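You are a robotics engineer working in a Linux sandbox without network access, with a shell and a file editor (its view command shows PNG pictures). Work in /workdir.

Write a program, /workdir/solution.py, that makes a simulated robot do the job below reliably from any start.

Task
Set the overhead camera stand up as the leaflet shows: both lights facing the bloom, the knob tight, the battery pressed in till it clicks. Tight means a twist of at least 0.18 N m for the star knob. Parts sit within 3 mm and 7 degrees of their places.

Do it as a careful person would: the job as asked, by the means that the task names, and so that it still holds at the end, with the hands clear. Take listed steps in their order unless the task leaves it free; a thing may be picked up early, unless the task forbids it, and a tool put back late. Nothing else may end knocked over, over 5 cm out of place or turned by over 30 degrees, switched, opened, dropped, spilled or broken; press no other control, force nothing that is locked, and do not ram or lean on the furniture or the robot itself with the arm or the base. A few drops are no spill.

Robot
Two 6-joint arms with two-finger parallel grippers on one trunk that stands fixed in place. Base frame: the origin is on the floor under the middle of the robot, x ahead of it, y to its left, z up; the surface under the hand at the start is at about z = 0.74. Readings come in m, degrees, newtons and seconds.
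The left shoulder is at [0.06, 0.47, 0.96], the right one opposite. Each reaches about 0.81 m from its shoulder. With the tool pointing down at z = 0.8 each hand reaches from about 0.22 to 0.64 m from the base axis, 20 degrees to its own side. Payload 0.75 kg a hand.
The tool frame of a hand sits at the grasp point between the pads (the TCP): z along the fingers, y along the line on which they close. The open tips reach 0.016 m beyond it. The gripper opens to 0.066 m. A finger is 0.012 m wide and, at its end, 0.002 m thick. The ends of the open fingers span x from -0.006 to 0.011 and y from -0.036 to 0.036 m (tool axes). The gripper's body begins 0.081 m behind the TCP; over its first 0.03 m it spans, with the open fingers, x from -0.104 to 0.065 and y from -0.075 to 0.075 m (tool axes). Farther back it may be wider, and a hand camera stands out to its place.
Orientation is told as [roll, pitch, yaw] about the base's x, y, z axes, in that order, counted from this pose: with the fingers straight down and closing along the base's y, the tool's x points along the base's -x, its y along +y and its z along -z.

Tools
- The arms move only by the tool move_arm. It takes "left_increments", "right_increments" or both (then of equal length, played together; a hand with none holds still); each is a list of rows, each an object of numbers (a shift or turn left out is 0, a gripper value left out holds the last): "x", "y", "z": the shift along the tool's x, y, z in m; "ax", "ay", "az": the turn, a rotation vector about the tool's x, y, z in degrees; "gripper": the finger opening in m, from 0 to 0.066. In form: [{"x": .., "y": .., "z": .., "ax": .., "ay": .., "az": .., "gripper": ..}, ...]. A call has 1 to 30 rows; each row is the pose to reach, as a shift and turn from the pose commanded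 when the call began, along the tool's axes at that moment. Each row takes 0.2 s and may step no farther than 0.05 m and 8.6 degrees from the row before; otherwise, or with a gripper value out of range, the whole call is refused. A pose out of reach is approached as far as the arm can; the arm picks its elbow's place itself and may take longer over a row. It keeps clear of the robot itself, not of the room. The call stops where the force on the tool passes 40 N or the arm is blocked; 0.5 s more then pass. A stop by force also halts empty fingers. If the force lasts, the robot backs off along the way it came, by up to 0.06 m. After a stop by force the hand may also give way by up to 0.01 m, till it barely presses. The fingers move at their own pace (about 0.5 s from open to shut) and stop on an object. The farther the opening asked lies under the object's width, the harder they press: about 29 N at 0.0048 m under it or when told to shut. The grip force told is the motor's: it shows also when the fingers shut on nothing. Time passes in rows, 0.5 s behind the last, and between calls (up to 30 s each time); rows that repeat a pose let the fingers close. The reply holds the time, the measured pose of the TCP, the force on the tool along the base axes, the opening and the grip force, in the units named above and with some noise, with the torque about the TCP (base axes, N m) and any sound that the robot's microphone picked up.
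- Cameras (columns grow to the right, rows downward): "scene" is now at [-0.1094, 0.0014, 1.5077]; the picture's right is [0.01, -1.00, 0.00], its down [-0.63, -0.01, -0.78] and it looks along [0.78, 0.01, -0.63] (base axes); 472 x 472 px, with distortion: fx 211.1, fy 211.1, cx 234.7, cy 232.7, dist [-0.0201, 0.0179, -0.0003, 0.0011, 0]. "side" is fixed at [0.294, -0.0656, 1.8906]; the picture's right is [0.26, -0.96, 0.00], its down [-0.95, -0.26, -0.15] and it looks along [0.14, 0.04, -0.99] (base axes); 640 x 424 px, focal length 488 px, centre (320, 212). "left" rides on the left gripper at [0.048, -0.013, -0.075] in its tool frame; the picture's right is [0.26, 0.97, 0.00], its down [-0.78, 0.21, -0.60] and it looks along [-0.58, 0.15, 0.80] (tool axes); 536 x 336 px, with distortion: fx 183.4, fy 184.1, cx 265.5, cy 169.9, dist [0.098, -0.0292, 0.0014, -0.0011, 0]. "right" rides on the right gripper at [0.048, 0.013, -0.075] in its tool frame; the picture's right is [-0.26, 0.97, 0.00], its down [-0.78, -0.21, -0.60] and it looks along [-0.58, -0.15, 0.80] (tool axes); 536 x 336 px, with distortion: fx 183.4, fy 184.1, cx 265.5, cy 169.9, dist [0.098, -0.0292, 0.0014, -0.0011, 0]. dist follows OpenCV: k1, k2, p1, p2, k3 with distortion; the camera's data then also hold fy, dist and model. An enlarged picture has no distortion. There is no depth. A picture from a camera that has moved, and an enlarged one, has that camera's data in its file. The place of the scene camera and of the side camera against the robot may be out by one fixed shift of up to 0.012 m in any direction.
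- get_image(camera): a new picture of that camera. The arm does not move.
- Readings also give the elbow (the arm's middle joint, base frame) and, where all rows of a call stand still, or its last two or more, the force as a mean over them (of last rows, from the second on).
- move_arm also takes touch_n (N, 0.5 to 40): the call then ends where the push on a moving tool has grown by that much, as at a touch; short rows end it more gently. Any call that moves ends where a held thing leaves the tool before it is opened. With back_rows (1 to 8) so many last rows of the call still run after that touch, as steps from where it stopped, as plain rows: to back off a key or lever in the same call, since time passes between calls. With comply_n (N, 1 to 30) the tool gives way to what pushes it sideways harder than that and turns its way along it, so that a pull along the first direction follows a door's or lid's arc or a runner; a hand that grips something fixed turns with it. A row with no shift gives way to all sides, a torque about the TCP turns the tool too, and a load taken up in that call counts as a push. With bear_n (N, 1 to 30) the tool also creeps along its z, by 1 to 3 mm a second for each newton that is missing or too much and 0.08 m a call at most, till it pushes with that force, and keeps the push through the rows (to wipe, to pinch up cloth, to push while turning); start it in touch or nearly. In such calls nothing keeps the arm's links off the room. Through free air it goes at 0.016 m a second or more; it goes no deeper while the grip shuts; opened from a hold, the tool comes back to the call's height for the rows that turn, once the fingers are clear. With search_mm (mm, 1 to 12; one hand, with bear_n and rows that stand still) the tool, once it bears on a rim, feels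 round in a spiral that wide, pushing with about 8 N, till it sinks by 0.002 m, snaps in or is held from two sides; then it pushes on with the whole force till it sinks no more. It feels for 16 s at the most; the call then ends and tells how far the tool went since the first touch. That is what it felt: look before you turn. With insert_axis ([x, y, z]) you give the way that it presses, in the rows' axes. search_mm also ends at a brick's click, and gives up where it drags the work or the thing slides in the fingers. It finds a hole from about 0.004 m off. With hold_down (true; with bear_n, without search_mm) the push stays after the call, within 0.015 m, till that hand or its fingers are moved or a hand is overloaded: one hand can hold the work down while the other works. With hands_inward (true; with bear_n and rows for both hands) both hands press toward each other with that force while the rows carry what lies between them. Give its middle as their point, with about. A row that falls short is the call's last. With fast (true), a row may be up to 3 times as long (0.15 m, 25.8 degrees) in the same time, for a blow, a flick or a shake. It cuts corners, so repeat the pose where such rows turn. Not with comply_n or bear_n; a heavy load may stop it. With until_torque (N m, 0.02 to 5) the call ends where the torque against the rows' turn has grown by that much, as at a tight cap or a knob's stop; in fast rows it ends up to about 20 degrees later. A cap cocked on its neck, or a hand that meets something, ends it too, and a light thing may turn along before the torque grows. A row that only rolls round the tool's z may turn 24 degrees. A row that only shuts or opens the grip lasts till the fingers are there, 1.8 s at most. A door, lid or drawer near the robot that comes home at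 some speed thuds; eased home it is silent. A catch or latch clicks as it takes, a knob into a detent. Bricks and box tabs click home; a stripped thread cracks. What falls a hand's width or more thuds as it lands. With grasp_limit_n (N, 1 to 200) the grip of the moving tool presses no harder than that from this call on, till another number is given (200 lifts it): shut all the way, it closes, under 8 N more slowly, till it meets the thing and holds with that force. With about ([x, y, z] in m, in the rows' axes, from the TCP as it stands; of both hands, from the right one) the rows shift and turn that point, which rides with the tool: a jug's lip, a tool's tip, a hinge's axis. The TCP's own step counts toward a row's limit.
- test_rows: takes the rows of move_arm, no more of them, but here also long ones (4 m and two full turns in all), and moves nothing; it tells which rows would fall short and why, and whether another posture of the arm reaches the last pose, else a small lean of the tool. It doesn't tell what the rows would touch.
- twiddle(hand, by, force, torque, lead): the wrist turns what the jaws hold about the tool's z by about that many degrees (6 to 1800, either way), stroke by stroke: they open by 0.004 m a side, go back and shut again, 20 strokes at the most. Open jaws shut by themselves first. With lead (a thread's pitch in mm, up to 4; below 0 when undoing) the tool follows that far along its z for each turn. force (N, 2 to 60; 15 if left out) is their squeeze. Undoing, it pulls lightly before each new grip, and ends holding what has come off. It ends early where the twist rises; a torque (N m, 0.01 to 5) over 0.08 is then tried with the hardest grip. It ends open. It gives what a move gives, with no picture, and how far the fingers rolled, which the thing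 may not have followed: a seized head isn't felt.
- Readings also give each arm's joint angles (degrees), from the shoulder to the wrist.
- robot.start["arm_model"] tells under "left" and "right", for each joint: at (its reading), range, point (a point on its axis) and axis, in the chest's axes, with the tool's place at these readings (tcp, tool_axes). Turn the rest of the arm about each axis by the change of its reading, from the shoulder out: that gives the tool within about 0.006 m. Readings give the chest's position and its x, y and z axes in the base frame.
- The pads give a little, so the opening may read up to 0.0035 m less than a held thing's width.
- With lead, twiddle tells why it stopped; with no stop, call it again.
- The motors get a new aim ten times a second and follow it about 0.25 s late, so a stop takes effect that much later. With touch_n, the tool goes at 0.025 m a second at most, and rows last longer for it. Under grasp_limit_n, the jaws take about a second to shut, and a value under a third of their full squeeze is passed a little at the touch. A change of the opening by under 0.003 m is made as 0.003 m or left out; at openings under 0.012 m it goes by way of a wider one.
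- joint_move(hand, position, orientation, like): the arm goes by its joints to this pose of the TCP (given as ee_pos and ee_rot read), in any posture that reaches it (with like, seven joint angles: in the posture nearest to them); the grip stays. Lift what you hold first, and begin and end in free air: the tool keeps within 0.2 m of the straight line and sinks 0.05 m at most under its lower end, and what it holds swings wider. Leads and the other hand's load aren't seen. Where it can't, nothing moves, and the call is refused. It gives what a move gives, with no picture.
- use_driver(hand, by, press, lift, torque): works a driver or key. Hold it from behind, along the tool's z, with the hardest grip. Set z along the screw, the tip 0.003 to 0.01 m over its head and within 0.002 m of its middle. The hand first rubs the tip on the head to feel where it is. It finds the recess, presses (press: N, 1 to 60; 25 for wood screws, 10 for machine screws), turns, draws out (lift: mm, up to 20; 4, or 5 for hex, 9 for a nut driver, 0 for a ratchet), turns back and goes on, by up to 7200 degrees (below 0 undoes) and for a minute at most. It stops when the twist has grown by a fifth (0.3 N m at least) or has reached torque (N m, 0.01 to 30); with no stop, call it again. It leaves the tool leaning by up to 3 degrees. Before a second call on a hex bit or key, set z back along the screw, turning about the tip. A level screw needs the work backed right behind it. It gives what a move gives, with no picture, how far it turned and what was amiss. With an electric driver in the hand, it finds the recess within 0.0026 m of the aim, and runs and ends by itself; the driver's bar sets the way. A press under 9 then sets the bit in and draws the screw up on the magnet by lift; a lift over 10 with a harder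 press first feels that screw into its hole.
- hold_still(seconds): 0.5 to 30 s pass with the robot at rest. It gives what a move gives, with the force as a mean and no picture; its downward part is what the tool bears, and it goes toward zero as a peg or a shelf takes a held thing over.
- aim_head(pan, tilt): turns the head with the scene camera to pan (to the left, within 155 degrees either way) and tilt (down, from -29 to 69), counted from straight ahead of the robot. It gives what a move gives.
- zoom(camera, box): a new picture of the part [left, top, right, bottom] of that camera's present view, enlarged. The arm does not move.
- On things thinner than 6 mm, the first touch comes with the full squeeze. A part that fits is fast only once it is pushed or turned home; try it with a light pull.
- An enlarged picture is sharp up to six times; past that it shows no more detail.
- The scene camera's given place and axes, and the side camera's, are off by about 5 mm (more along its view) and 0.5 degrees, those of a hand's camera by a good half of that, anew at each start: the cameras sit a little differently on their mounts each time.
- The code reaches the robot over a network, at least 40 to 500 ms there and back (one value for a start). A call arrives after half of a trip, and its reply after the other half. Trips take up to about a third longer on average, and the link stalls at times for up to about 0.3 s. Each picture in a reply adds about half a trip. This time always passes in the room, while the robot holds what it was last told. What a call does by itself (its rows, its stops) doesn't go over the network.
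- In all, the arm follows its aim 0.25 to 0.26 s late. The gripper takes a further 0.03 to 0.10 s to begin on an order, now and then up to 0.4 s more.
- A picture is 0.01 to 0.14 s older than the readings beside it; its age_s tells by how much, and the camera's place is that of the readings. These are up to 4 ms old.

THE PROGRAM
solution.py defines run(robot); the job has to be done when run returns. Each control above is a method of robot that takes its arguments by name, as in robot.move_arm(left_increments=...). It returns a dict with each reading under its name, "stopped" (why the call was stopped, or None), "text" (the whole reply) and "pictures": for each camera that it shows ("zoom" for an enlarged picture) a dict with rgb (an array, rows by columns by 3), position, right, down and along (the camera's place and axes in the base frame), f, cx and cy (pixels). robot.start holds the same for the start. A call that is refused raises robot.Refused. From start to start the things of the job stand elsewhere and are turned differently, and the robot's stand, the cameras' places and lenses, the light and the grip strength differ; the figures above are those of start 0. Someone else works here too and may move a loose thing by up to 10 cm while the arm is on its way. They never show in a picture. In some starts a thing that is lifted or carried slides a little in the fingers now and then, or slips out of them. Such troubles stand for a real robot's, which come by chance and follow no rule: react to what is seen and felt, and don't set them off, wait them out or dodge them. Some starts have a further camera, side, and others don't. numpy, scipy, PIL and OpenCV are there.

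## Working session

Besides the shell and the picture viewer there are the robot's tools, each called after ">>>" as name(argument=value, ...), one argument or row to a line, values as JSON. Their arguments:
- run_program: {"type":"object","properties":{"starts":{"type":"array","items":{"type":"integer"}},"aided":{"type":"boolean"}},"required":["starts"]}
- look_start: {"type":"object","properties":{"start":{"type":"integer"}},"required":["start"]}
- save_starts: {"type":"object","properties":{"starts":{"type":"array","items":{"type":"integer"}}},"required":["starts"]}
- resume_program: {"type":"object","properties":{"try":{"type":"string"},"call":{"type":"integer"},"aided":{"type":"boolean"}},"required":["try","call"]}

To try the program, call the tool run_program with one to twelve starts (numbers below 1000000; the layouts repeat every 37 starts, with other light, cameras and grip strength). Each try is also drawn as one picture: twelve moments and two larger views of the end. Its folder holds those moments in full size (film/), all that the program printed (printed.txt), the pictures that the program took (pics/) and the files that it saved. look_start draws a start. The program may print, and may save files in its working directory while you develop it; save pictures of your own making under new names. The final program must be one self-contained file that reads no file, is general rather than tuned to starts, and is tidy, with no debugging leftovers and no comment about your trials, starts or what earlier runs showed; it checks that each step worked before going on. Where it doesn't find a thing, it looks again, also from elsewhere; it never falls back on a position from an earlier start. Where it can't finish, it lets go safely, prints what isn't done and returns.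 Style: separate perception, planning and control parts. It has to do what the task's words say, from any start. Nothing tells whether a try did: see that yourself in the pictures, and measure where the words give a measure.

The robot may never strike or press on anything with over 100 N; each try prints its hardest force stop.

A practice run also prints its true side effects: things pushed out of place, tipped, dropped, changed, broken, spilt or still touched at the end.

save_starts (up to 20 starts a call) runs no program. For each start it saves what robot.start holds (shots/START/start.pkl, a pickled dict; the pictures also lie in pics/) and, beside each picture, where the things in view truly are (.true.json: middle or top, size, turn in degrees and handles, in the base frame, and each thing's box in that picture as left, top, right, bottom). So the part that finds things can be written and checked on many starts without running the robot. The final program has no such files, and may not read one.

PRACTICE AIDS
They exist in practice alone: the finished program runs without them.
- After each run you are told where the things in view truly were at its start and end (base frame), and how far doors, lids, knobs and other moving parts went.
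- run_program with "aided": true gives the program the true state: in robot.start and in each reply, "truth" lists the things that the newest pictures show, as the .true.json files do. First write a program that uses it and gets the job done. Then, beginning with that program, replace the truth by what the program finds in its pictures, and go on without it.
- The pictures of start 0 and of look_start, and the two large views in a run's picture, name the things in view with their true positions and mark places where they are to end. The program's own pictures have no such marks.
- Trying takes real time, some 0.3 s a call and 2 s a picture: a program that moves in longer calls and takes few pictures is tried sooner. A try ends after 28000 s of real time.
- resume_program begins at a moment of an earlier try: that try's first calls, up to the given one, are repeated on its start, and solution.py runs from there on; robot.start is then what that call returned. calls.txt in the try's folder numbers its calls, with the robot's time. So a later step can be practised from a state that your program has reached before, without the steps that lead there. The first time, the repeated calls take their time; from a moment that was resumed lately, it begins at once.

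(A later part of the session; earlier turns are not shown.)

```bash
cd /workdir; cat src/g_planning.py
```

```text
# ======================================================================================================================
# Planning: free space, routes and lookouts
# ======================================================================================================================

def block(xs, ys, zs):
    return Shape(400).lofted([(z, xs, ys) for z in zs]).finish(10), np.eye(4)


TABLE_TOP = block((150, 1200), (-1000, 1000), (600, TABLE / MM))
PLATFORM = block((-400, 188), (-620, 620), (775, 835))
PEDESTAL = Shape(30).cylinder(200, (830, 1050), 'dark').finish(40)
WALL = block((-400, 1200), (-200, 10), (600, 1600))[0]
LOOK_TURNS = np.array([swing(EZ, way) @ rz(roll) for way in directions(240) if way[2] < -0.15 for roll in np.arange(12) * np.pi / 6])
TRAVEL = np.array([0.5, 0.5, 0.4, 0.2, 0.25, 0.15])     # about how many metres a radian of each joint moves the hand


class Room:
    """Finds where an arm can be and how it gets there without touching anything."""

    MARGIN = 25 * MM

    def __init__(self, bench, arms):
        self.bench, self.arms, self.random = bench, arms, np.random.default_rng(0)

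    def fixtures(self):
        fixtures = [TABLE_TOP, PLATFORM] + [(PEDESTAL, frame(p=arm.chain.shoulder * (1, 1, 0))) for arm in self.arms.values()]
        if self.bench.wall is not None:
            fixtures.append((WALL, frame(p=self.bench.wall * EY)))
        return fixtures + ([(self.bench.leaflet, np.eye(4))] if self.bench.leaflet else [])

    def obstacles(self, arm, but=()):
        other = self.arms[other_hand(arm.hand)]
        return self.fixtures() + self.bench.bodies([arm.load, *but]) + other.chain.bodies(other.q, other.gap)

    def route(self, arm, goal):
        """The corners of a path in joint space to the goal, or None. Near its ends it may pass as close to things as they do."""
        obstacles = self.obstacles(arm)
        gap = functools.partial(self._gap, arm, obstacles)
        ends = [(arm.chain.tool(q), gap(q)) for q in (arm.q, goal)]

        def free(a, b):
            count = int(np.abs(b - a) @ TRAVEL / 0.03) + 2
            for i in self.random.permutation(count):
                q = a + (b - a) * (i + 1) / count
                needs = [room - 3 * MM + 0.12 * norm(offset(pose, arm.chain.tool(q)) * (1, 1, 1, 0.1, 0.1, 0.1)) for pose, room in ends]
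                if not arm.chain.allows(q, 8 * DEG) or gap(q) < min(self.MARGIN, *needs):
                    return False
            return True

        nodes, known = np.array([arm.q, goal]), {}
        for extra in self._waypoints(arm, goal):
            nodes = np.vstack([nodes, *(q for q in extra if q is not None and free(q, q))])
            while True:
                lengths = norm((nodes[:, None] - nodes) * TRAVEL, axis=2) + 0.05
                for leg, passable in known.items():
                    lengths[leg] = lengths[leg[::-1]] = lengths[leg] * passable
                following = dijkstra(lengths, indices=1, return_predecessors=True)[1]
                if following[0] < 0:
                    break
                path = [0]
                while path[-1] != 1:
                    leg = tuple(sorted((path[-1], following[path[-1]])))
                    if leg not in known:
                        known[leg] = free(*nodes[list(leg)])
                    if not known[leg]:
                        break
                    path.append(following[path[-1]])
                else:
                    return nodes[path[1:]]
        return None

    @staticmethod
    def _gap(arm, obstacles, q):
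        return clearance(arm.bodies(q, max(arm.gap, arm.opening)), obstacles)

    def _waypoints(self, arm, goal):
        """Ever wilder sets of joint angles for a route to go by."""
        yield []
        chain, lift = arm.chain, np.eye(6)[1] * DEG
        ends = [chain.tool(q) for q in (arm.q, goal)]
        yield ([arm.rest] + [q - raised * lift for q in (arm.q, goal) for raised in (7, 15, 28, 45)]
               + [chain.solve(pose) for end in ends for pose in (backed(end, 0.04), backed(end, 0.09), moved(end, 0.07 * EZ))])
        for scatter in (8, 15, 30):
            blends = arm.q + np.clip(self.random.uniform(-0.4, 1.4, (14, 1)), 0, 1) * (goal - arm.q)
            yield blends - self.random.uniform(0, 50, (14, 1)) * lift + self.random.normal(0, scatter * DEG, (14, 6))

    def lookout(self, arm, points, distance, taste, keep_off=(), but=()):
        """A route to where the hand's camera sees the points, or None. Taste rates joint angles and sight lines."""
        middle = points.mean(0)
        poses = frames(LOOK_TURNS, middle - LOOK_TURNS @ (0.008, 0, distance))
        angles, eyes = arm.chain.solve_all(poses), (poses @ arm.chain.mount)[:, :3, 3]
        costs = np.nan_to_num(arm.chain.strain(angles) + taste(angles, unit(eyes - middle)), nan=np.inf, posinf=np.inf)
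        obstacles, screens = self.obstacles(arm) + list(keep_off), self.obstacles(arm, but)[1:]
        for _ in range(3):
            best = (np.inf, None)
            for i in np.argsort(costs):
                if costs[i] >= best[0]:
                    break
                if self._gap(arm, obstacles, angles[i]) > 20 * MM:
                    best = min(best, (costs[i] + 3 * hidden_by(screens, eyes[i], points).mean(), i), key=lambda entry: entry[0])
                else:
                    costs[i] = np.inf
            if best[1] is None:
                break
            route = self.route(arm, angles[best[1]])
            if route is not None:
                return route
            costs[norm((angles - angles[best[1]]) * TRAVEL, axis=1) < 0.2] = np.inf
        return None


# ======================================================================================================================
# Planning: how to grip a part, and where to put it down and grip it anew if one grip will not do
# ======================================================================================================================

APPROACH, LIFT = 50 * MM, 25 * MM
ABOUT_HAND = hand_with(0.03).corners


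@dataclass
class Grip:
    tool: np.ndarray            # in the part's frame
    width: float
    cost: float = 0.0


@functools.cache
def grips_of(kind):
    """All the grips that the pinches of a kind of part allow."""
    grips = []
    for pinch in kind.pinches:
        first = EY if pinch.axis[2] else -EZ
        for turn, depth, across in itertools.product(np.arange(48) * np.pi / 24, pinch.depths, (pinch.axis, -pinch.axis)):
            along = rot(turn * pinch.axis) @ first
            pad = FINGERTIP * (not kind.screwed, 1, 1) - depth * MM * EZ
            tool = frame(np.stack([np.cross(across, along), across, along], 1), np.array(pinch.point) * MM) @ frame(p=-pad)
            if clearance([(hand_with((pinch.width + 3) * MM), tool)], [(kind.shape, np.eye(4))]) > 0.3 * MM:
                grips.append(Grip(tool, pinch.width * MM, pinch.cost + 0.5 * (depth < pinch.depths[0])))
    return grips


@dataclass
class Move:
    """One carry of a part: the arm and its grip, and the part's pose and the fingers' opening at either end."""
    arm: 'Arm'
    grip: Grip
    start: np.ndarray
    opening: float
    end: np.ndarray
    end_opening: float
    last: bool
    cost: float


class Transfer:
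    """Plans the carries that bring a part to a goal or, without one, to any free spot. Its stations are poses of the part;
    a link joins a station to an arm and a grip. Links are checked for room only when a plan would use them."""

    CARRY = 3.0

    def __init__(self, room, part, goal=None, keep_off=np.zeros((0, 3)), ignore=(), shun=()):
        self.room, self.part, self.kind, self.goal, self.keep_off = room, part, part.kind, goal, keep_off
        self.arms, self.twins, self.grips = list(room.arms.values()), part.kind.twins(24), list(grips_of(part.kind))
        self.obstacles = room.fixtures() + room.bench.bodies([part, *ignore])
        self.holder = next((arm for arm in self.arms if arm.load is part), None)
        if self.holder:
            self.grips.append(Grip(inv(self.holder.held), self.holder.gap))
        self.tools = self.twins[:, None] @ np.array([grip.tool for grip in self.grips])
        self.stations, self.links, self.costs, self.openings = [], np.zeros((0, 4), int), np.zeros(0), {}
        self._add([part.pose if self.holder else self.kind.levelled(part.pose)])
        if self.holder:
            self.links, self.costs = np.array([[0, self.arms.index(self.holder), 0, len(self.grips) - 1]]), np.zeros(1)
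            self.openings[0] = 0
        for hand, tool in shun:
            alike = np.einsum('nij,ij->n', self._tool(*self.links.T)[:, :3, 1:3], tool[:3, 1:3]) > 1.95
            self.costs += alike * (self.links[:, 1] == HANDS.index(hand))
        if goal is not None:
            self._add([goal])

    def plan(self):
        """The first carry of the best plan, or None."""
        move = self._search(2 * self.CARRY + 1) if self.goal is not None else None
        if move is None:
            for poses in self._resting_poses():
                self._add(poses)
            move = self._search(30)
        return move

    def _tool(self, station, arm, twin, grip):
        return np.asarray(self.stations)[station] @ self.tools[twin, grip]

    def _add(self, poses):
        """Adds stations that differ only by a level shift and turn, with all their links that are within reach."""
        final = self.goal is not None and len(self.stations) == 1
        lowest = (poses[0] @ self.tools)[..., 2, :] @ np.c_[ABOUT_HAND, np.ones(len(ABOUT_HAND))].T
        usable = lowest.min(-1) > TABLE
        if final and self.kind.screwed:
            usable &= (self.tools[..., 2, 2] < -0.997) & (np.array([grip.width for grip in self.grips]) > 27 * MM)
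        twins, grips = np.nonzero(usable)
        station, twin, grip = np.repeat(np.arange(len(poses)), len(twins)), np.tile(twins, len(poses)), np.tile(grips, len(poses))
        tools = np.asarray(poses)[station] @ self.tools[twin, grip]
        costs = 0.5 * np.array([entry.cost for entry in self.grips])[grip] + 1.2 * (1 + tools[:, 2, 2])
        if self.stations and not final:
            costs += 20 * (apply(poses[0], self.kind.shape.middle)[2] - TABLE)
        for i, arm in enumerate(self.arms):
            angles = arm.chain.solve_all(tools)
            strain = arm.chain.strain(angles)
            if final and self.kind.screwed:
                strain[~((angles[:, 5] < -95 * DEG) & (angles[:, 2] > 35 * DEG))] = np.inf
            links = np.c_[station + len(self.stations), np.full(len(tools), i), twin, grip]
            self.links, self.costs = np.vstack([self.links, links[strain < 9]]), np.r_[self.costs, (costs + strain)[strain < 9]]
        self.stations += list(poses)

    def _resting_poses(self):
        """For each way of lying and each height of the ground, poses of the part at some free spots."""
        bench, shape = self.room.bench, self.kind.shape
        taken = cKDTree(np.vstack([bench.clutter([self.part]), self.keep_off[:, :2]]))
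        grid = np.array(list(itertools.product(np.arange(0.24, 0.66, 0.015), np.arange(-0.6, 0.6, 0.015), [TABLE])))
        merit = np.minimum(np.minimum(taken.query(grid[:, :2])[0], bench.inside(grid) - 0.02), shape.radius + 0.035)
        merit -= 0.04 * np.abs(np.min([norm((grid - arm.chain.shoulder)[:, :2], axis=1) for arm in self.arms], axis=0) - 0.42)
        merit -= 0.02 * norm(grid - self.part.middle, axis=1)
        spots = []
        while len(spots) < 16 and merit.max() > 0:
            spots.append(grid[merit.argmax()])
            merit[norm(grid - spots[-1], axis=1) < 0.09] = 0
        spots = np.reshape(spots, (-1, 3))
        for rest, ground in itertools.product(self.kind.rests, np.unique(bench.ground(spots))):
            lying = swing(rest, EZ)
            turns = np.arange(1 if abs(rest[2]) > 0.99 and not self.kind.folds else 12) * np.pi / 6
            rise = EZ * (ground - TABLE - ((shape.corners - shape.middle) @ lying[2]).min())
            poses = np.array([frame(rz(turn) @ lying, spot + rise) @ frame(p=-shape.middle)
                              for spot in spots[bench.ground(spots) == ground] for turn in turns])
            poses = poses[taken.query(apply_all(poses, shape.outline)[..., :2])[0].min(1) > 10 * MM]
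            if len(poses):
                yield poses

    def _search(self, limit):
        count = len(self.grips)
        station, holds = self.links[:, 0], self.links[:, 1] * count + self.links[:, 3]
        for _ in range(1500):
            remaining = np.full(len(self.stations), np.inf)
            remaining[slice(1, None) if self.goal is None else 1] = 0
            for _ in range(1 if self.goal is None or len(self.stations) == 2 else 4):
                puts, holding = self.costs + np.where(station > 0, remaining[station], np.inf), np.full(2 * count, np.inf)
                np.minimum.at(holding, holds, puts)
                picks = self.costs + holding[holds] + self.CARRY
                np.minimum.at(remaining, station, picks)
            if not remaining[0] < limit:
                return None
            chain, here = [], 0
            while remaining[here] > 0:
                pick = np.where(station == here, picks, np.inf).argmin()
                chain += [pick, np.where(holds == holds[pick], puts, np.inf).argmin()]
                here = station[chain[-1]]
            if all(self._check(link) for link in chain):
                (_, arm, twin, grip), (end, _, end_twin, _) = self.links[chain[:2]]
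                return Move(self.arms[arm], self.grips[grip], self.stations[0] @ self.twins[twin], self.openings[chain[0]],
                            self.stations[end] @ self.twins[end_twin], self.openings[chain[1]], len(chain) == 2, remaining[0])
        return None

    def _check(self, link):
        """Raises a link's cost by how cramped the hand is as it comes and goes; says whether the cost has stayed."""
        if link in self.openings:
            return True
        station, arm, _, grip = self.links[link]
        chain, tool, width = self.arms[arm].chain, self._tool(*self.links[link]), self.grips[grip].width
        part, lift = self.stations[station], self.kind.entry + LIFT
        angles = chain.solve_all(np.array([tool, backed(tool, 0.02), backed(tool, APPROACH), moved(tool, lift / 2 * EZ), moved(tool, lift * EZ)]))
        cost, self.openings[link] = np.inf, 0
        if np.ptp(angles, axis=0).max() < 50 * DEG and all(clearance(chain.bodies(q, width), self.obstacles) > 0 for q in angles[3:]):
            for spare, price in ((14 * MM, 0), (8 * MM, 0.2)):
                opening, least = min(width + spare, OPEN), Shape.NEAR
                for q in angles[:3]:
                    if least > 0:
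                        least = min(least, clearance(chain.bodies(q, opening), self.obstacles + [(self.kind.shape, part)]))
                if least > 0.3 * MM and price + ramp(least, 4 * MM, 0) < cost:
                    cost, self.openings[link] = price + ramp(least, 4 * MM, 0), opening
                if cost < 0.2:
                    break
        self.costs[link] += cost
        return cost < 0.1


# ======================================================================================================================
# Planning: sliding the base to where both arms can work on it from above
# ======================================================================================================================

PLATE = KINDS['base'].shape.solids[0].corners.max(0)[:2]


def plate_distance(poses, points):
    """How far the nearest of the points is from the base's plate at each of the poses."""
    local = (points[None, :, :2] - poses[:, None, :2, 3]) @ poses[:, :2, :2]
    return (np.abs(local) - PLATE).max(2).min(1)


def footprints(things):
    return thinned(np.vstack([apply(thing.pose, thing.shape.cloud) for thing in things]) * (1, 1, 0), 0.012)


def awkwardness(poses, room):
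    """How ill the base would stand at each of the poses: about 1 for each 2 cm that a place on it is too far away."""
    cost = 0
    for hand, place, reach in (('left', (0, 65), 0.53), ('left', (0, 121), 0.55), ('left', (0, -40), 0.6),
                               ('right', (0, -40), 0.54), ('right', (96, -40), 0.55), ('right', (-96, -40), 0.55)):
        points = apply_all(poses, np.array([[*place, 0]]) * MM)[:, 0]
        excess = np.maximum(norm((points - room.arms[hand].chain.shoulder)[:, :2], axis=1) - reach, 0.26 - points[:, 0])
        cost = cost + (np.maximum(excess, 0) / 0.02) ** 2
    overhang = room.bench.front - 0.01 - apply_all(poses, KINDS['base'].shape.corners)[..., 0].min(1)
    return cost + (np.maximum(overhang, 0) / 0.015) ** 2


def plan_slide(room, fixed, slack):
    """Poses for the base to go through to a handy place, keeping off the fixed things, if that gains more than the slack."""
    base = room.bench['base']
    axes = (np.arange(-20, 21) * 0.01, np.arange(-16, 17) * 0.01, np.arange(36) * np.pi / 18)
    middle = np.round((np.array([0.46, 0]) - base.pose[:2, 3]) / 0.01).astype(int)
    x, y, turn = (a.ravel() for a in np.meshgrid(*axes, indexing='ij'))
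    poses = frames(Rotation.from_rotvec(np.outer(turn + heading(base.pose), EZ)).as_matrix(),
                   base.pose[:3, 3] + np.c_[x + middle[0] * 0.01, y + middle[1] * 0.01, 0 * x])
    points = footprints(fixed)
    gaps = np.concatenate([plate_distance(chunk, points) for chunk in np.array_split(poses, 100)])
    tolls = 1 + 4 * ramp(gaps, 0.035, 0) ** 2 + 40 * ramp(gaps, 0.008, -0.01) + 40 * (poses[:, 0, 3] < room.bench.front + 0.09)
    index, edges = np.arange(len(poses)).reshape([len(axis) for axis in axes]), []
    for step in itertools.product((-1, 0, 1), repeat=3):
        ahead = np.roll(index, step, (0, 1, 2)).ravel()
        near = (np.abs(x - x[ahead]) < 0.02) & (np.abs(y - y[ahead]) < 0.02)
        edges.append((index.ravel()[near], ahead[near], 0.02 * norm(np.multiply(step, (1, 1, 2))) * tolls[ahead[near]]))
    rows, columns, lengths = map(np.concatenate, zip(*edges))
    start = (norm(poses[:, :2, 3] - base.pose[:2, 3], axis=1) + turn).argmin()
    distances, previous = dijkstra(sparse.csr_matrix((lengths, (rows, columns))), indices=start, return_predecessors=True)
    costs = awkwardness(poses, room) + 2 * ramp(gaps, 0.04, 0) ** 2
    path = [(costs + 0.3 * distances).argmin()]
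    if costs[start] < costs[path[0]] + slack:
        return poses[[start]]
    while path[-1] != start:
        path.append(previous[path[-1]])
    return poses[path[::-1]]


def drag_path(start, goal, grip, count):
    """The tool's poses as it drags the base, and how far it turns ahead of it because the torque prises the fingers apart."""
    step, gyration, tools, leads = offset(start, goal), 0.135, [start @ grip.tool], []
    for i in range(count):
        pose = nudged(start, step * i / (count - 1))
        socket = apply(pose @ grip.tool, FINGERTIP)
        moment = gyration ** 2 * step[5] - np.cross(socket - pose[:3, 3], step[:3])[2]
        leads.append(9 * DEG * moment / gyration / norm([step[0], step[1], gyration * step[5]]))
        tools.append(frame(rz(leads[-1]), socket) @ moved(pose @ grip.tool, -socket))
    return np.array(tools), np.abs(leads).max()


def plan_drag(room, path, fixed):
    """An arm, its grip on one of the base's sockets, and a pose on the path to which that grip can take the base straight."""
    base, points = room.bench['base'], footprints(fixed)
    riding = [base, *room.bench.riders(base)]
    around, aboard = room.fixtures() + room.bench.bodies(riding), [(thing.shape, thing.pose) for thing in riding]
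    grips = grips_of(base.kind)
    for count in range(len(path), 1, -1):
        step = offset(base.pose, path[count - 1])
        poses = np.array([nudged(base.pose, step * part) for part in np.linspace(0, 1, 7)])
        tight = plate_distance(poses, points).min() < min(plate_distance(path[:count], points).min() - 4 * MM, 0.02)
        if count > 2 and (norm(step[:3]) > 0.15 or abs(step[5]) > 52 * DEG or tight):
            continue
        choices = []
        for arm, grip in itertools.product(room.arms.values(), grips):
            tools, lead = drag_path(base.pose, poses[-1], grip, 7)
            angles = arm.chain.solve_all(np.array([backed(tools[0], APPROACH), *tools, backed(tools[-1], APPROACH)]))
            if np.abs(np.diff(angles, axis=0)).max() < 40 * DEG:
                slip = np.abs(np.cross(EZ, tools[4, :3, 1]) @ (tools[-1, :3, 3] - tools[0, :3, 3])) * (5 + 40 * lead)
                choices.append((arm.chain.strain(angles).max() + grip.cost + 2 * (1 + tools[0, 2, 2]) + slip, arm, grip, angles))
        for _, arm, grip, angles in sorted(choices, key=lambda choice: choice[0]):
            hands = [arm.chain.bodies(q, grip.width + 16 * MM) for q in angles]
            if clearance(hands[0] + hands[1], aboard) > 2 * MM and all(clearance(hand, around) > 6 * MM for hand in hands):
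                return arm, grip, path[count - 1]
    raise Setback('neither hand can take hold of the base')
```

```bash
cd /workdir; cat src/i_eyes.py src/k_job.py
```

```text
# ======================================================================================================================
# Perception: taking pictures, and keeping the bench up to date with them
# ======================================================================================================================

class Eyes:
    """The head's camera and the two on the hands."""

    ZOOM = 6

    def __init__(self, robot, arms, bench):
        self.robot, self.arms, self.bench = robot, arms, bench
        self.lenses = {hand: View.of(robot.start['pictures'][hand]) for hand in HANDS}
        self.scene_error = np.zeros(6)

    def aim_head(self, pan=0):
        self.robot.aim_head(pan=pan, tilt=50)
        self.lenses['scene'] = View.of(self.robot.get_image(camera='scene')['pictures']['scene'])

    def _lens(self, camera):
        lens, arm = copy.copy(self.lenses[camera]), self.arms.get(camera)
        lens.pose = arm.chain.camera(arm.q) if arm else nudged(lens.pose, self.scene_error)
        return lens

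    def _zoom(self, camera, centre, factor):
        half = self.lenses[camera].size / factor / 2
        centre = np.clip(centre, half, self.lenses[camera].size - half)
        view = View.of(self.robot.zoom(camera=camera, box=np.r_[centre - half, centre + half].tolist())['pictures']['zoom'])
        if camera in self.arms:
            self.arms[camera].locate(self.arms[camera].q, view.pose @ inv(self.arms[camera].chain.told_mount))
        view.pose = self._lens(camera).pose
        return self._with_arms(view, camera)

    def _with_arms(self, view, camera):
        bodies = []
        for hand, arm in self.arms.items():
            own = [(hand_with(arm.gap, fingers_only=True), arm.pose)]
            bodies += own if hand == camera else arm.chain.bodies(arm.q, arm.gap) + [arm.chain.upper_arm(arm.q)]
        view.blockers = [(shape, inv(view.pose) @ pose) for shape, pose in bodies]
        return view

    def look(self, camera, point, span, doubt=1.0):
        """An enlarged view that shows about span metres around a point."""
        lens = self._lens(camera)
        factor = lens.size.min() * max(lens.local(point)[2], 0.02) ** 2 / norm(point - lens.eye) / lens.f / span
        view = self._zoom(camera, lens.project(point), np.clip(factor, 1.2, self.ZOOM))
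        view.doubt = doubt
        return view

    def overview(self):
        """The whole table, put together from enlarged tiles."""
        lens = self._lens('scene')
        pixels = lens.project(np.array([[x, y, z] for x, z in ((0.18, TABLE), (0.78, TABLE), (0.66, 0.95)) for y in (-0.72, 0.66)]))
        tile = lens.size[0] / self.ZOOM
        spans = zip(np.maximum(pixels.min(0), 0) + tile / 2, np.minimum(pixels.max(0), lens.size) - tile / 2)
        centres = itertools.product(*(np.linspace(low, high, int((high - low) / (tile - 7)) + 2) for low, high in spans))
        return self._with_arms(mosaic([self._zoom('scene', np.array(centre), self.ZOOM) for centre in centres]), 'scene')

    def sight_slab(self, calibration, camera, slab):
        """Measures a slab's pose as one camera sees it, for the calibration."""
        view = self.look(camera, slab.middle, 0.3 if camera in HANDS else 0.34, doubt=0)
        trials = [(trial, fit_edges([trial], [guess(slab, 15 * MM, 4 * DEG)], self.bench.bodies([slab]), widths)[0])
                  for trial in (view, caught(view, slab.shape, slab.pose)) for widths in ((7, 4, 2.5, 1.5), (3, 2, 1.5))]
        view, fit = max(trials, key=lambda trial: trial[1].support * trial[1].count)
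        if fit.support > 0.5 and fit.count > 80:
            calibration.add(camera, self.arms[camera].q if camera in HANDS else self.lenses[camera].pose, slab.name, view, fit)
            self.scene_error = calibration.scene_error

    def refit(self, views, guesses, widths, focus=None):
        """Fits things, given with their guesses, to the views and notes their poses. If the first of them fits badly, it is
        sought nearby by its colours. Says whether it shows."""
        (thing, first), *rest = guesses.items()
        evidence, others = Evidence(views[:2], thing, thing.middle, self.bench), self.bench.bodies(guesses)

        def fitted(pose):
            fits = fit_edges(views, [replace(first, pose=pose), *(entry for _, entry in rest)], others, widths, focus)
            return evidence.merit(fits[0]), fits

        merit, fits = fitted(first.pose)
        if merit < 0.2 or fits[0].support < 0.6:
            poses = climb(lambda poses: (poses, evidence.scores(poses, 2)), np.tile(first.pose, (4, 1, 1)), thing.shape.middle,
                          (6 * MM,) * 3, (0.15,) * 3, 12, 16, 0.15)[0]
            better, others_fits = max(map(fitted, poses), key=lambda outcome: outcome[0])
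            if better > merit + 0.15:
                merit, fits = better, others_fits
        if merit < 0.05 or fits[0].support < 0.45:
            return False
        for thing, fit in reversed(list(zip(guesses, fits))):
            self.bench.shift(thing, fit.pose)
        for arm in self.arms.values():
            arm.carry(arm.load)
        return True

    def watch(self, arm, thing, shift=2 * MM, turn=2 * DEG):
        """Corrects a thing's pose by one hand's camera alone, and says whether it shows."""
        view = self.look(arm.hand, thing.middle, 2 * thing.shape.radius + 0.03, doubt=0)
        return self.refit([view], {thing: guess(thing, shift, turn)}, (12, 6, 3, 1.5))

    def in_hand(self, arm, doubt=1.0):
        """A guess for the part in the fingers, which mostly slides along them and pivots between them."""
        return guess(arm.load, np.array([2, 0.5, 2]) * MM * doubt, np.array([1.5, 5, 1.5]) * DEG * doubt,
                     apply(arm.pose, FINGERTIP), arm.pose[:3, :3])

    def measure_load(self, arm):
        """Finds how the part sits in the fingers, and says whether it shows."""
        part = arm.load
        views = [self.look(camera, part.middle, 2 * part.shape.radius + 0.03, camera != arm.hand) for camera in (arm.hand, 'scene')]
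        return self.refit(views, {part: self.in_hand(arm)}, (14, 7, 3, 1.5))

    def measure_joint(self, arm, step, cameras, first=False):
        """Finds how a part, held or let go, stands to what it goes on; the first camera is the arm's own."""
        part, parent = arm.load or step.part, step.parent
        mouth = apply(step.target, part.kind.foot + part.kind.entry * EZ)
        centre = (mouth + 2 * apply(part.pose, np.array(part.kind.foot)) + part.middle) / 4
        spans = [(camera, 0.1) for camera in cameras] + [(camera, 0.24) for camera in cameras if first and camera in HANDS]
        views = [self.look(camera, centre, span, camera != arm.hand) for camera, span in spans]
        tilt = 0.25 if parent.name == 'base' else 1.5
        guesses = {part: self.in_hand(arm, 1 if first else 0.6) if arm.load else guess(part, 3 * MM, 3 * DEG),
                   parent: guess(parent, (2 if first else 0.6) * MM, np.array([tilt, tilt, 1.5]) * DEG * (1 if first else 0.4), mouth)}
        return self.refit(views, guesses, (10, 5, 2.5, 1.5), mouth)


# ======================================================================================================================
# The job
# ======================================================================================================================

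class Job:
    """Works through the leaflet. Whenever something goes wrong, it takes stock and tries again."""

    PATIENCE = 8

    def __init__(self, worker):
        self.worker, self.arms, self.bench, self.room, self.eyes = worker, worker.arms, worker.bench, worker.room, worker.eyes
        self.calibrated = False
        self.failed_grips = {part: [] for part in self.bench.parts}

    def run(self):
        """Says whether the whole job got done."""
        return self.persist(self.get_ready) and all(self.persist(self.do, step) for step in self.bench.steps)

    def persist(self, task, *arguments):
        for attempt in range(self.PATIENCE):
            try:
                if attempt:
                    self.take_stock()
                task(*arguments)
                return True
            except Setback as setback:
                print(f'Setback: {setback}.')
        return False

    # ---- knowing where things are

    def survey(self):
        """Finds the slabs and all loose parts with the head's camera, the arms being out of the way."""
        self.worker.park()
        for pan in (0, 20, -20):
            self.eyes.aim_head(pan)
            view = self.eyes.overview()
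            if find_slabs(view, self.bench):
                find_table(view, self.bench)
                find_parts(view, self.bench, [part for part in self.bench.parts if not part.parent])
                return
        raise Setback('the base or a board does not show')

    def take_stock(self):
        """Empties the hands and looks at everything anew."""
        for arm in self.arms.values():
            if arm.load and arm.gap < 3 * MM:
                arm.load.pose = None
                arm.carry(None)
            if not arm.load:
                self.worker.withdraw(arm)
        for arm in self.arms.values():
            if arm.load:
                self.set_aside(arm.load)
        self.survey()

    def get_ready(self):
        if not self.calibrated:
            self.survey()
            self.calibrated = self.worker.calibrate()
            if not self.calibrated:
                raise Setback('the cameras disagree')
            self.survey()
        self.position_base()

    def position_base(self):
        """Slides the base to where the arms can work on it, taking loose parts out of its way first."""
        base = self.bench['base']
        for attempt in range(12):
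            movable = [part for part in self.bench.loose() if self.bench.ground(part.middle, -0.02) < TABLE + BOARD_HEIGHT / 1.5]
            fixed = self.bench.things([base, *self.bench.riders(base), *movable])
            path = plan_slide(self.room, fixed, 0.8 + 0.3 * attempt)
            if len(path) == 1:
                return
            swept = apply_all(path, base.shape.cloud[::4]).reshape(-1, 3)
            for part in movable:
                if plate_distance(path, footprints([part])).min() < 0.015:
                    self.set_aside(part, swept)
            self.worker.drag_base(*plan_drag(self.room, path, fixed + movable))
            self.survey()

    # ---- the leaflet's steps

    def carry(self, part, goal=None, keep_off=np.zeros((0, 3))):
        """Picks a part up, unless it is in a hand, and gives the carry that is to follow."""
        if all(arm.load is not part for arm in self.arms.values()):
            self.worker.examine(part)
            move = Transfer(self.room, part, goal, keep_off, shun=self.failed_grips[part]).plan()
            if move is None:
                raise Setback(f'there is no way to grip the {part.name}')
            self.failed_grips[part].append((move.arm.hand, move.start @ move.grip.tool))
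            self.worker.pick(part, move)
        move = Transfer(self.room, part, goal, keep_off).plan() or Transfer(self.room, part).plan()
        if move is None:
            raise Setback(f'there is no room to put the {part.name} down')
        return move

    def set_aside(self, part, keep_off=np.zeros((0, 3))):
        self.worker.put_down(self.carry(part, keep_off=keep_off))

    def choose(self, step):
        """The part to use for a step."""
        spare = [part for part in self.bench.parts if part.name == step.name and not part.parent]
        if all(part.pose is None for part in spare):
            self.worker.hunt(spare[0])
        return max((part for part in spare if part.pose is not None), key=lambda part: part.pose[2, 2])

    def do(self, step):
        if not step.part:
            part = self.choose(step)
            for _ in range(5):
                move = self.carry(part, step.target)
                if move.last and part.kind.same(move.end, step.target, 1 * MM, 1 * DEG):
                    break
                self.worker.put_down(move)
            else:
                raise Setback(f'the {part.name} cannot be turned the right way')
            self.worker.fit(step, move)
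        if step.kind.screwed:
            self.worker.screw(step)
            boom = next(other for other in self.bench.steps if other.name == 'boom')
            self.bench.shift(boom.part, boom.target)
            step.part.pose = step.target
        step.done = True


def run(robot):
    worker = Worker(robot)
    for arm in worker.arms.values():
        arm.sync()
    Job(worker).run()
    worker.park()
```

```bash
cd /workdir; cat src/j_skills.py
```

```text
# ======================================================================================================================
# Control: the things a pair of hands can do
# ======================================================================================================================

class Worker:
    """Looks, picks, puts down, fits, screws, presses and slides. A skill that goes wrong raises a Setback."""

    def __init__(self, robot):
        self.arms = {hand: Arm(robot, hand) for hand in HANDS}
        self.bench = Bench()
        self.room = Room(self.bench, self.arms)
        self.eyes = Eyes(robot, self.arms, self.bench)

    # ---- getting about and looking

    def go(self, arm, goal):
        """Takes an arm to joint angles, or its tool to a pose, by a free route."""
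        q = goal if goal.ndim == 1 else arm.chain.solve(goal, 5 * DEG)
        if q is None:
            raise Setback(f'the {arm.hand} hand cannot reach its goal')
        route, partner = self.room.route(arm, q), self.partner(arm)
        if route is None and not partner.load and (retreat := self.room.route(partner, partner.rest)) is not None:
            partner.glide(retreat)
            route = self.room.route(arm, q)
        if route is None:
            raise Setback(f'the {arm.hand} arm finds no free way')
        arm.glide(route, 0.7 if arm.load else 1)

    def peer(self, arm, *arguments, **options):
        """Takes a hand to a lookout, and says whether there was one."""
        route = self.room.lookout(arm, *arguments, **options)
        if route is not None:
            arm.glide(route)
        return route is not None

    def park(self, *arms):
        for arm in arms or sorted(self.arms.values(), key=lambda arm: -arm.pose[2, 3]):
            if np.abs(arm.q - arm.rest).max() > 8 * DEG:
                self.go(arm, arm.rest)
            if not arm.load and arm.opening < OPEN:
                arm.grip(OPEN)

    def withdraw(self, arm):
        """Draws an empty hand straight back if it is close to anything."""
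        if clearance(arm.bodies(), self.room.obstacles(arm)) < 0.02 and arm.chain.solve(backed(arm.pose, 0.04), 8 * DEG) is not None:
            if 3 * MM < arm.gap > arm.opening + 1 * MM:
                arm.grip(arm.gap + 10 * MM)
            arm.straight(backed(arm.pose, 0.04), pace=6 * MM)

    def partner(self, arm):
        return self.arms[other_hand(arm.hand)]

    def nearest_arm(self, point):
        return min(self.arms.values(), key=lambda arm: norm(point - arm.chain.shoulder))

    def calibrate(self):
        """Looks at the slabs from many sides, to learn where the hands and the cameras truly are; says if that worked."""
        calibration = Calibration({hand: arm.chain for hand, arm in self.arms.items()}, self.bench)
        for slab in self.bench.slabs.values():
            self.eyes.sight_slab(calibration, 'scene', slab)
        for arm in self.arms.values():
            board = min((self.bench[name] for name in BOARDS), key=lambda slab: norm(slab.middle - arm.chain.shoulder))
            visited = [arm.q]

            def taste(angles, sights):
                novelty = np.min([norm((angles - q) * (1, 1, 1, 1, 1.5, 0.6), axis=1) for q in visited], axis=0)
                return 6 * ramp(sights[:, 2], 0.72, 0.4) - 1.5 * np.minimum(novelty, 1.6) + 0.6 * norm((angles - arm.q) * TRAVEL, axis=1)

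            for i, slab in enumerate([self.bench['base']] * 3 + [board] * 6 + [self.bench['base']] * 4):
                if self.peer(arm, slab.middle[None], 0.26 if i < 4 else 0.22, taste, but=[slab]):
                    visited.append(arm.q)
                    self.eyes.sight_slab(calibration, arm.hand, slab)
            self.park(arm)
        return all(calibration.agreeing(hand) >= 8 for hand in HANDS)

    def examine(self, part):
        """Looks at a part and at the loose parts next to it from three sides, to find just how they lie."""
        arm, sights = self.nearest_arm(part.middle), []
        self.park(self.partner(arm))
        near = [other for other in self.bench.neighbours(part, part.pose, Shape.NEAR) if not other.examined]
        views = {thing: [] for thing in [part, *near]}

        def taste(angles, ways):
            alike = np.max([ways @ sight for sight in sights] or [0 * ways[:, 0]], axis=0)
            return 3 * np.abs(ways[:, 2] - 0.75) + 4 * ramp(alike, 0.55, 1) + 1.5 * norm((angles - arm.q) * TRAVEL, axis=1)

        for _ in range(3):
            arm.opening = OPEN
            close = self.peer(arm, apply(part.pose, part.shape.skin[::40]), 0.09 + 0.7 * part.shape.radius, taste, but=[part])
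            if close:
                sights.append(unit(arm.chain.camera(arm.q)[:3, 3] - part.middle))
            for thing, seen in views.items():
                seen.append(self.eyes.look(arm.hand if close else 'scene', thing.middle, 2 * thing.shape.radius + 0.05, 0.4))
        for thing in [*near, part]:
            fit, merit = find_part(views[thing], thing, self.bench, thing.middle)
            if merit > 0.3 and norm(apply(fit.pose, thing.shape.middle) - thing.middle) < 0.035:
                thing.pose, thing.examined = fit.pose, True
            elif thing is part:
                part.mirages, part.pose = (*part.mirages, part.middle), None
                raise Setback(f'the {part.name} is not where it was')

    def hunt(self, part):
        """Searches the table for a part with the hands' cameras, patch by patch."""
        for y, x in itertools.product((0, -0.25, -0.5, 0.25, 0.5), (0.36, 0.6)):
            point = np.array([x, y, TABLE])
            arm = self.nearest_arm(point)
            self.park(self.partner(arm))
            if self.peer(arm, point[None], 0.2, lambda angles, ways: -4 * ways[:, 2] + norm((angles - arm.q) * TRAVEL, axis=1)):
                fit, merit = find_part([self.eyes.look(arm.hand, point, 0.32)], part, self.bench, point, 0.22)
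                if merit > 0.3:
                    part.pose = fit.pose
                    return
        raise Setback(f'the {part.name} is nowhere to be seen')

    # ---- picking and putting down

    def take_hold(self, arm, thing, grip, opening):
        """Brings the open fingers round a thing, watching it on the way, and shuts them."""
        self.park(self.partner(arm))
        arm.opening = opening
        self.go(arm, backed(thing.pose @ grip.tool, APPROACH))
        for distance in (18 * MM, 0):
            if not self.eyes.watch(arm, thing):
                raise Setback(f'the {thing.name} is not where it was')
            arm.straight(backed(thing.pose @ grip.tool, distance), pace=8 * MM if distance else 4 * MM)
        arm.settle(thing.pose @ grip.tool, FINGERTIP, 1 * MM, 3)
        arm.grip(0, thing.kind.squeeze)
        if not 0.88 * grip.width - 2 * MM < arm.gap < grip.width + (6 if thing.shape.ragged else 2.5) * MM:
            self.let_go(arm, opening)
            raise Setback(f'the fingers did not close on the {thing.name} as they should')

    def let_go(self, arm, opening):
        arm.relax()
        arm.carry(None)
        arm.grip(opening)
        arm.straight(backed(arm.pose, APPROACH - 5 * MM), pace=6 * MM)

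    def pick(self, part, move):
        arm, part.pose = move.arm, move.start
        self.take_hold(arm, part, move.grip, move.opening)
        part.pose, part.examined, width = arm.pose @ inv(move.grip.tool), False, arm.gap
        arm.carry(part)
        arm.straight(moved(arm.pose, (part.kind.entry + LIFT) * EZ), pace=5 * MM)
        if arm.gap < width - 4 * MM or not self.eyes.measure_load(arm):
            raise Setback(f'the {part.name} did not come along')

    def put_down(self, move):
        arm, part = move.arm, move.arm.load
        self.go(arm, moved(move.end, LIFT * EZ) @ inv(arm.held))
        self.eyes.measure_load(arm)
        arm.straight(moved(move.end, 4 * MM * EZ) @ inv(arm.held), pace=5 * MM)
        arm.straight(moved(move.end, -1.5 * MM * EZ) @ inv(arm.held), pace=2 * MM, learn=False)
        self.let_go(arm, move.end_opening)
        part.pose = move.end

    # ---- fitting

    def post_observer(self, arm, step, tool, sights):
        """Brings the other hand's camera to where it sees the joint from a new side; gives the cameras to use."""
        observer, kind = self.partner(arm), step.kind
        mouth = apply(step.target, kind.foot + (kind.entry + 3 * MM) * EZ)
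        angles = arm.chain.solve_all(np.array([tool, backed(tool, APPROACH), moved(tool, kind.entry * EZ)]), 8 * DEG)
        keep_off = [body for q in angles if not np.isnan(q[0]) for body in arm.chain.bodies(q, OPEN)]
        if kind.screwed:
            keep_off += [(hand_with(OPEN), tool @ frame(rz(turn))) for turn in np.arange(12) * np.pi / 6]
        last, weight = (sights[-1], 3) if sights else (arm.chain.camera(arm.q)[:3, 3] - mouth, 1.2)

        def taste(angles, ways):
            alike = np.abs(unit(ways * (1, 1, 0)) @ unit(last * (1, 1, 0)))
            return 3 * np.abs(ways[:, 2] - 0.35) + weight * alike + 0.7 * norm((angles - observer.q) * TRAVEL, axis=1)

        points = mouth + np.array([EX, EY, -EX, -EY, EZ]) * 6 * MM
        if not self.peer(observer, points, 0.16 if kind.screwed else 0.12, taste, keep_off, [arm.load]):
            self.park(observer)
            return [arm.hand, 'scene']
        sights.append(observer.chain.camera(observer.q)[:3, 3] - mouth)
        return [arm.hand, observer.hand, 'scene']

    def fit(self, step, move):
        """Lines the held part up over its place by sight, eases it in, pushes it home, lets go and sees that it is there."""
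        arm, part, kind, sights = move.arm, move.arm.load, step.kind, []

        def tool(height, aside=np.zeros(3)):
            return moved(kind.like(step.target, move.end), height * step.target[:3, 2] + aside) @ inv(arm.held)

        def measure(first=False):
            if not self.eyes.measure_joint(arm, step, cameras, first):
                arm.straight(moved(arm.pose, LIFT * EZ), learn=False)
                raise Setback(f'the {part.name} does not show in the fingers')

        def foot():
            return apply(arm.held, np.array(kind.foot))

        down = -step.target[:3, 2]
        self.go(arm, tool(kind.entry + LIFT))
        cameras = self.post_observer(arm, step, tool(0), sights)
        measure(first=True)
        for attempt in range(12):
            if attempt % 3 == 0:
                arm.straight(tool(kind.entry + 6 * MM), pace=5 * MM, learn=attempt == 0)
                if attempt or part.shape.ragged:
                    cameras = self.post_observer(arm, step, tool(0), sights)
                measure()
            aside = step.target[:3, :3] @ rz(2.4 * attempt)[:, 0] * 0.35 * MM * np.sqrt(max(attempt - 2, 0))
            for _ in range(3):
                arm.straight(tool(kind.entry + 3.5 * MM, aside), pace=2 * MM, learn=False)
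                arm.settle(tool(kind.entry + 3.5 * MM, aside), foot(), 0.5 * MM)
                arm.straight(tool(kind.entry - 3 * MM, aside), pace=1 * MM, learn=False)
                if norm(step.miss(moved(part.pose, -aside))[:2]) < 1.2 * MM or step.miss(part.pose)[2] < kind.entry - 2.5 * MM:
                    break
            arm.push(tool(kind.entry - 4 * MM, aside), foot(), kind.push * down)
            measure()
            if step.miss(part.pose)[2] < kind.entry - 2.5 * MM and norm(step.miss(part.pose)[:2]) < 2.5 * MM:
                break
        else:
            arm.straight(moved(arm.pose, LIFT * EZ), learn=False)
            raise Setback(f'the {part.name} does not go in')
        depth, clicks = 6 * MM * kind.screwed, arm.clicks
        arm.straight(tool(depth - 1 * MM), pace=2 * MM, learn=False)
        for force in np.arange(6, 25, 3) if kind.clicks else kind.push * np.array([0.6, 1.2]):
            if arm.clicks > clicks or not kind.clicks and step.miss(part.pose)[2] < depth + 0.5 * MM:
                break
            arm.push(tool(depth), foot(), force * down, stir=not kind.clicks or force > 16)
        if kind.screwed:
            arm.relax()
            arm.roll(160 * DEG - arm.q[5], 15 * DEG, bear_n=5)
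        step.assign(part)
        self.let_go(arm, move.end_opening)
        part.pose = kind.like(part.pose, step.target)
        self.check(step, arm, cameras, depth + (2.5 if kind.clicks and arm.clicks == clicks else 5) * MM)

    def check(self, step, arm, cameras, height):
        """Sees that a part is in its place, or no more than a height above it."""
        part = step.part
        shows = self.eyes.measure_joint(arm, step, cameras)
        miss = step.miss(part.pose)
        turn = angle(part.pose[:3, 2], step.target[:3, 2]) if step.kind.screwed else step.kind.gap(part.pose, step.target)[1]
        if not shows or norm(miss[:2]) > 3 * MM or miss[2] > height or turn > 9 * DEG:
            step.assign(None)
            raise Setback(f'the {part.name} is not in its place')

    def screw(self, step):
        """Turns the knob down stroke by stroke, and then tightens it."""
        arm, knob, tip, opening = self.nearest_arm(step.part.middle), step.part, FINGERTIP * EZ, 0.046
        height = np.clip(step.miss(knob.pose)[2], 0, 7 * MM)

        def tool(above):
            """The tool on the knob's axis, rolled as it is now."""
            axes = swing(arm.pose[:3, 2], -step.target[:3, 2]) @ arm.pose[:3, :3]
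            return frame(axes, apply(step.target, (above + 15 * MM) * EZ) - axes @ tip)

        self.park(self.partner(arm))
        arm.opening = opening
        self.go(arm, tool(height + 0.03))
        arm.roll(-60 * DEG * int((arm.q[5] + 170 * DEG) / (60 * DEG)), 23 * DEG)
        for _ in range(14):
            arm.straight(tool(height), pace=3 * MM)
            arm.settle(tool(height), tip, 0.8 * MM, 3)
            arm.grip(0, 12)
            if arm.gap < 0.026:
                break
            stopped = arm.roll(min(300 * DEG, 150 * DEG - arm.q[5]), 15 * DEG, until_torque=0.12)
            if stopped and height < 2.5 * MM and self.tighten(arm):
                self.let_go(arm, opening)
                return
            height = max(height - 0.85 * MM, 0)
            arm.grip(opening)
            arm.roll(-60 * DEG * int((arm.q[5] + 170 * DEG) / (60 * DEG)), 23 * DEG)
        self.let_go(arm, opening)
        self.check(step, arm, [arm.hand, 'scene'], 7 * MM)
        raise Setback('the knob does not get tight')

    @staticmethod
    def tighten(arm):
        arm.grip(0)
        for _ in range(14):
            arm.roll(1.5 * DEG, 0.6 * DEG)
            if abs(arm.torque @ arm.pose[:3, 2]) > 0.36:
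                return True
        return False

    # ---- sliding the base

    def drag_base(self, arm, grip, goal):
        """Drags the base by a socket, pulling that upward to take some weight off the table."""
        base = self.bench['base']
        self.take_hold(arm, base, grip, grip.width + 16 * MM)
        tools = drag_path(base.pose, goal, grip, 22)[0]
        arm.straight(moved(tools[1], 18 * MM * EZ), pace=3 * MM, learn=False)
        arm.trace(moved(tools[2:], 18 * MM * EZ), learn=False)
        arm.straight(goal @ grip.tool, pace=3 * MM, learn=False)
        self.bench.shift(base, goal)
        self.let_go(arm, grip.width + 22 * MM)
```

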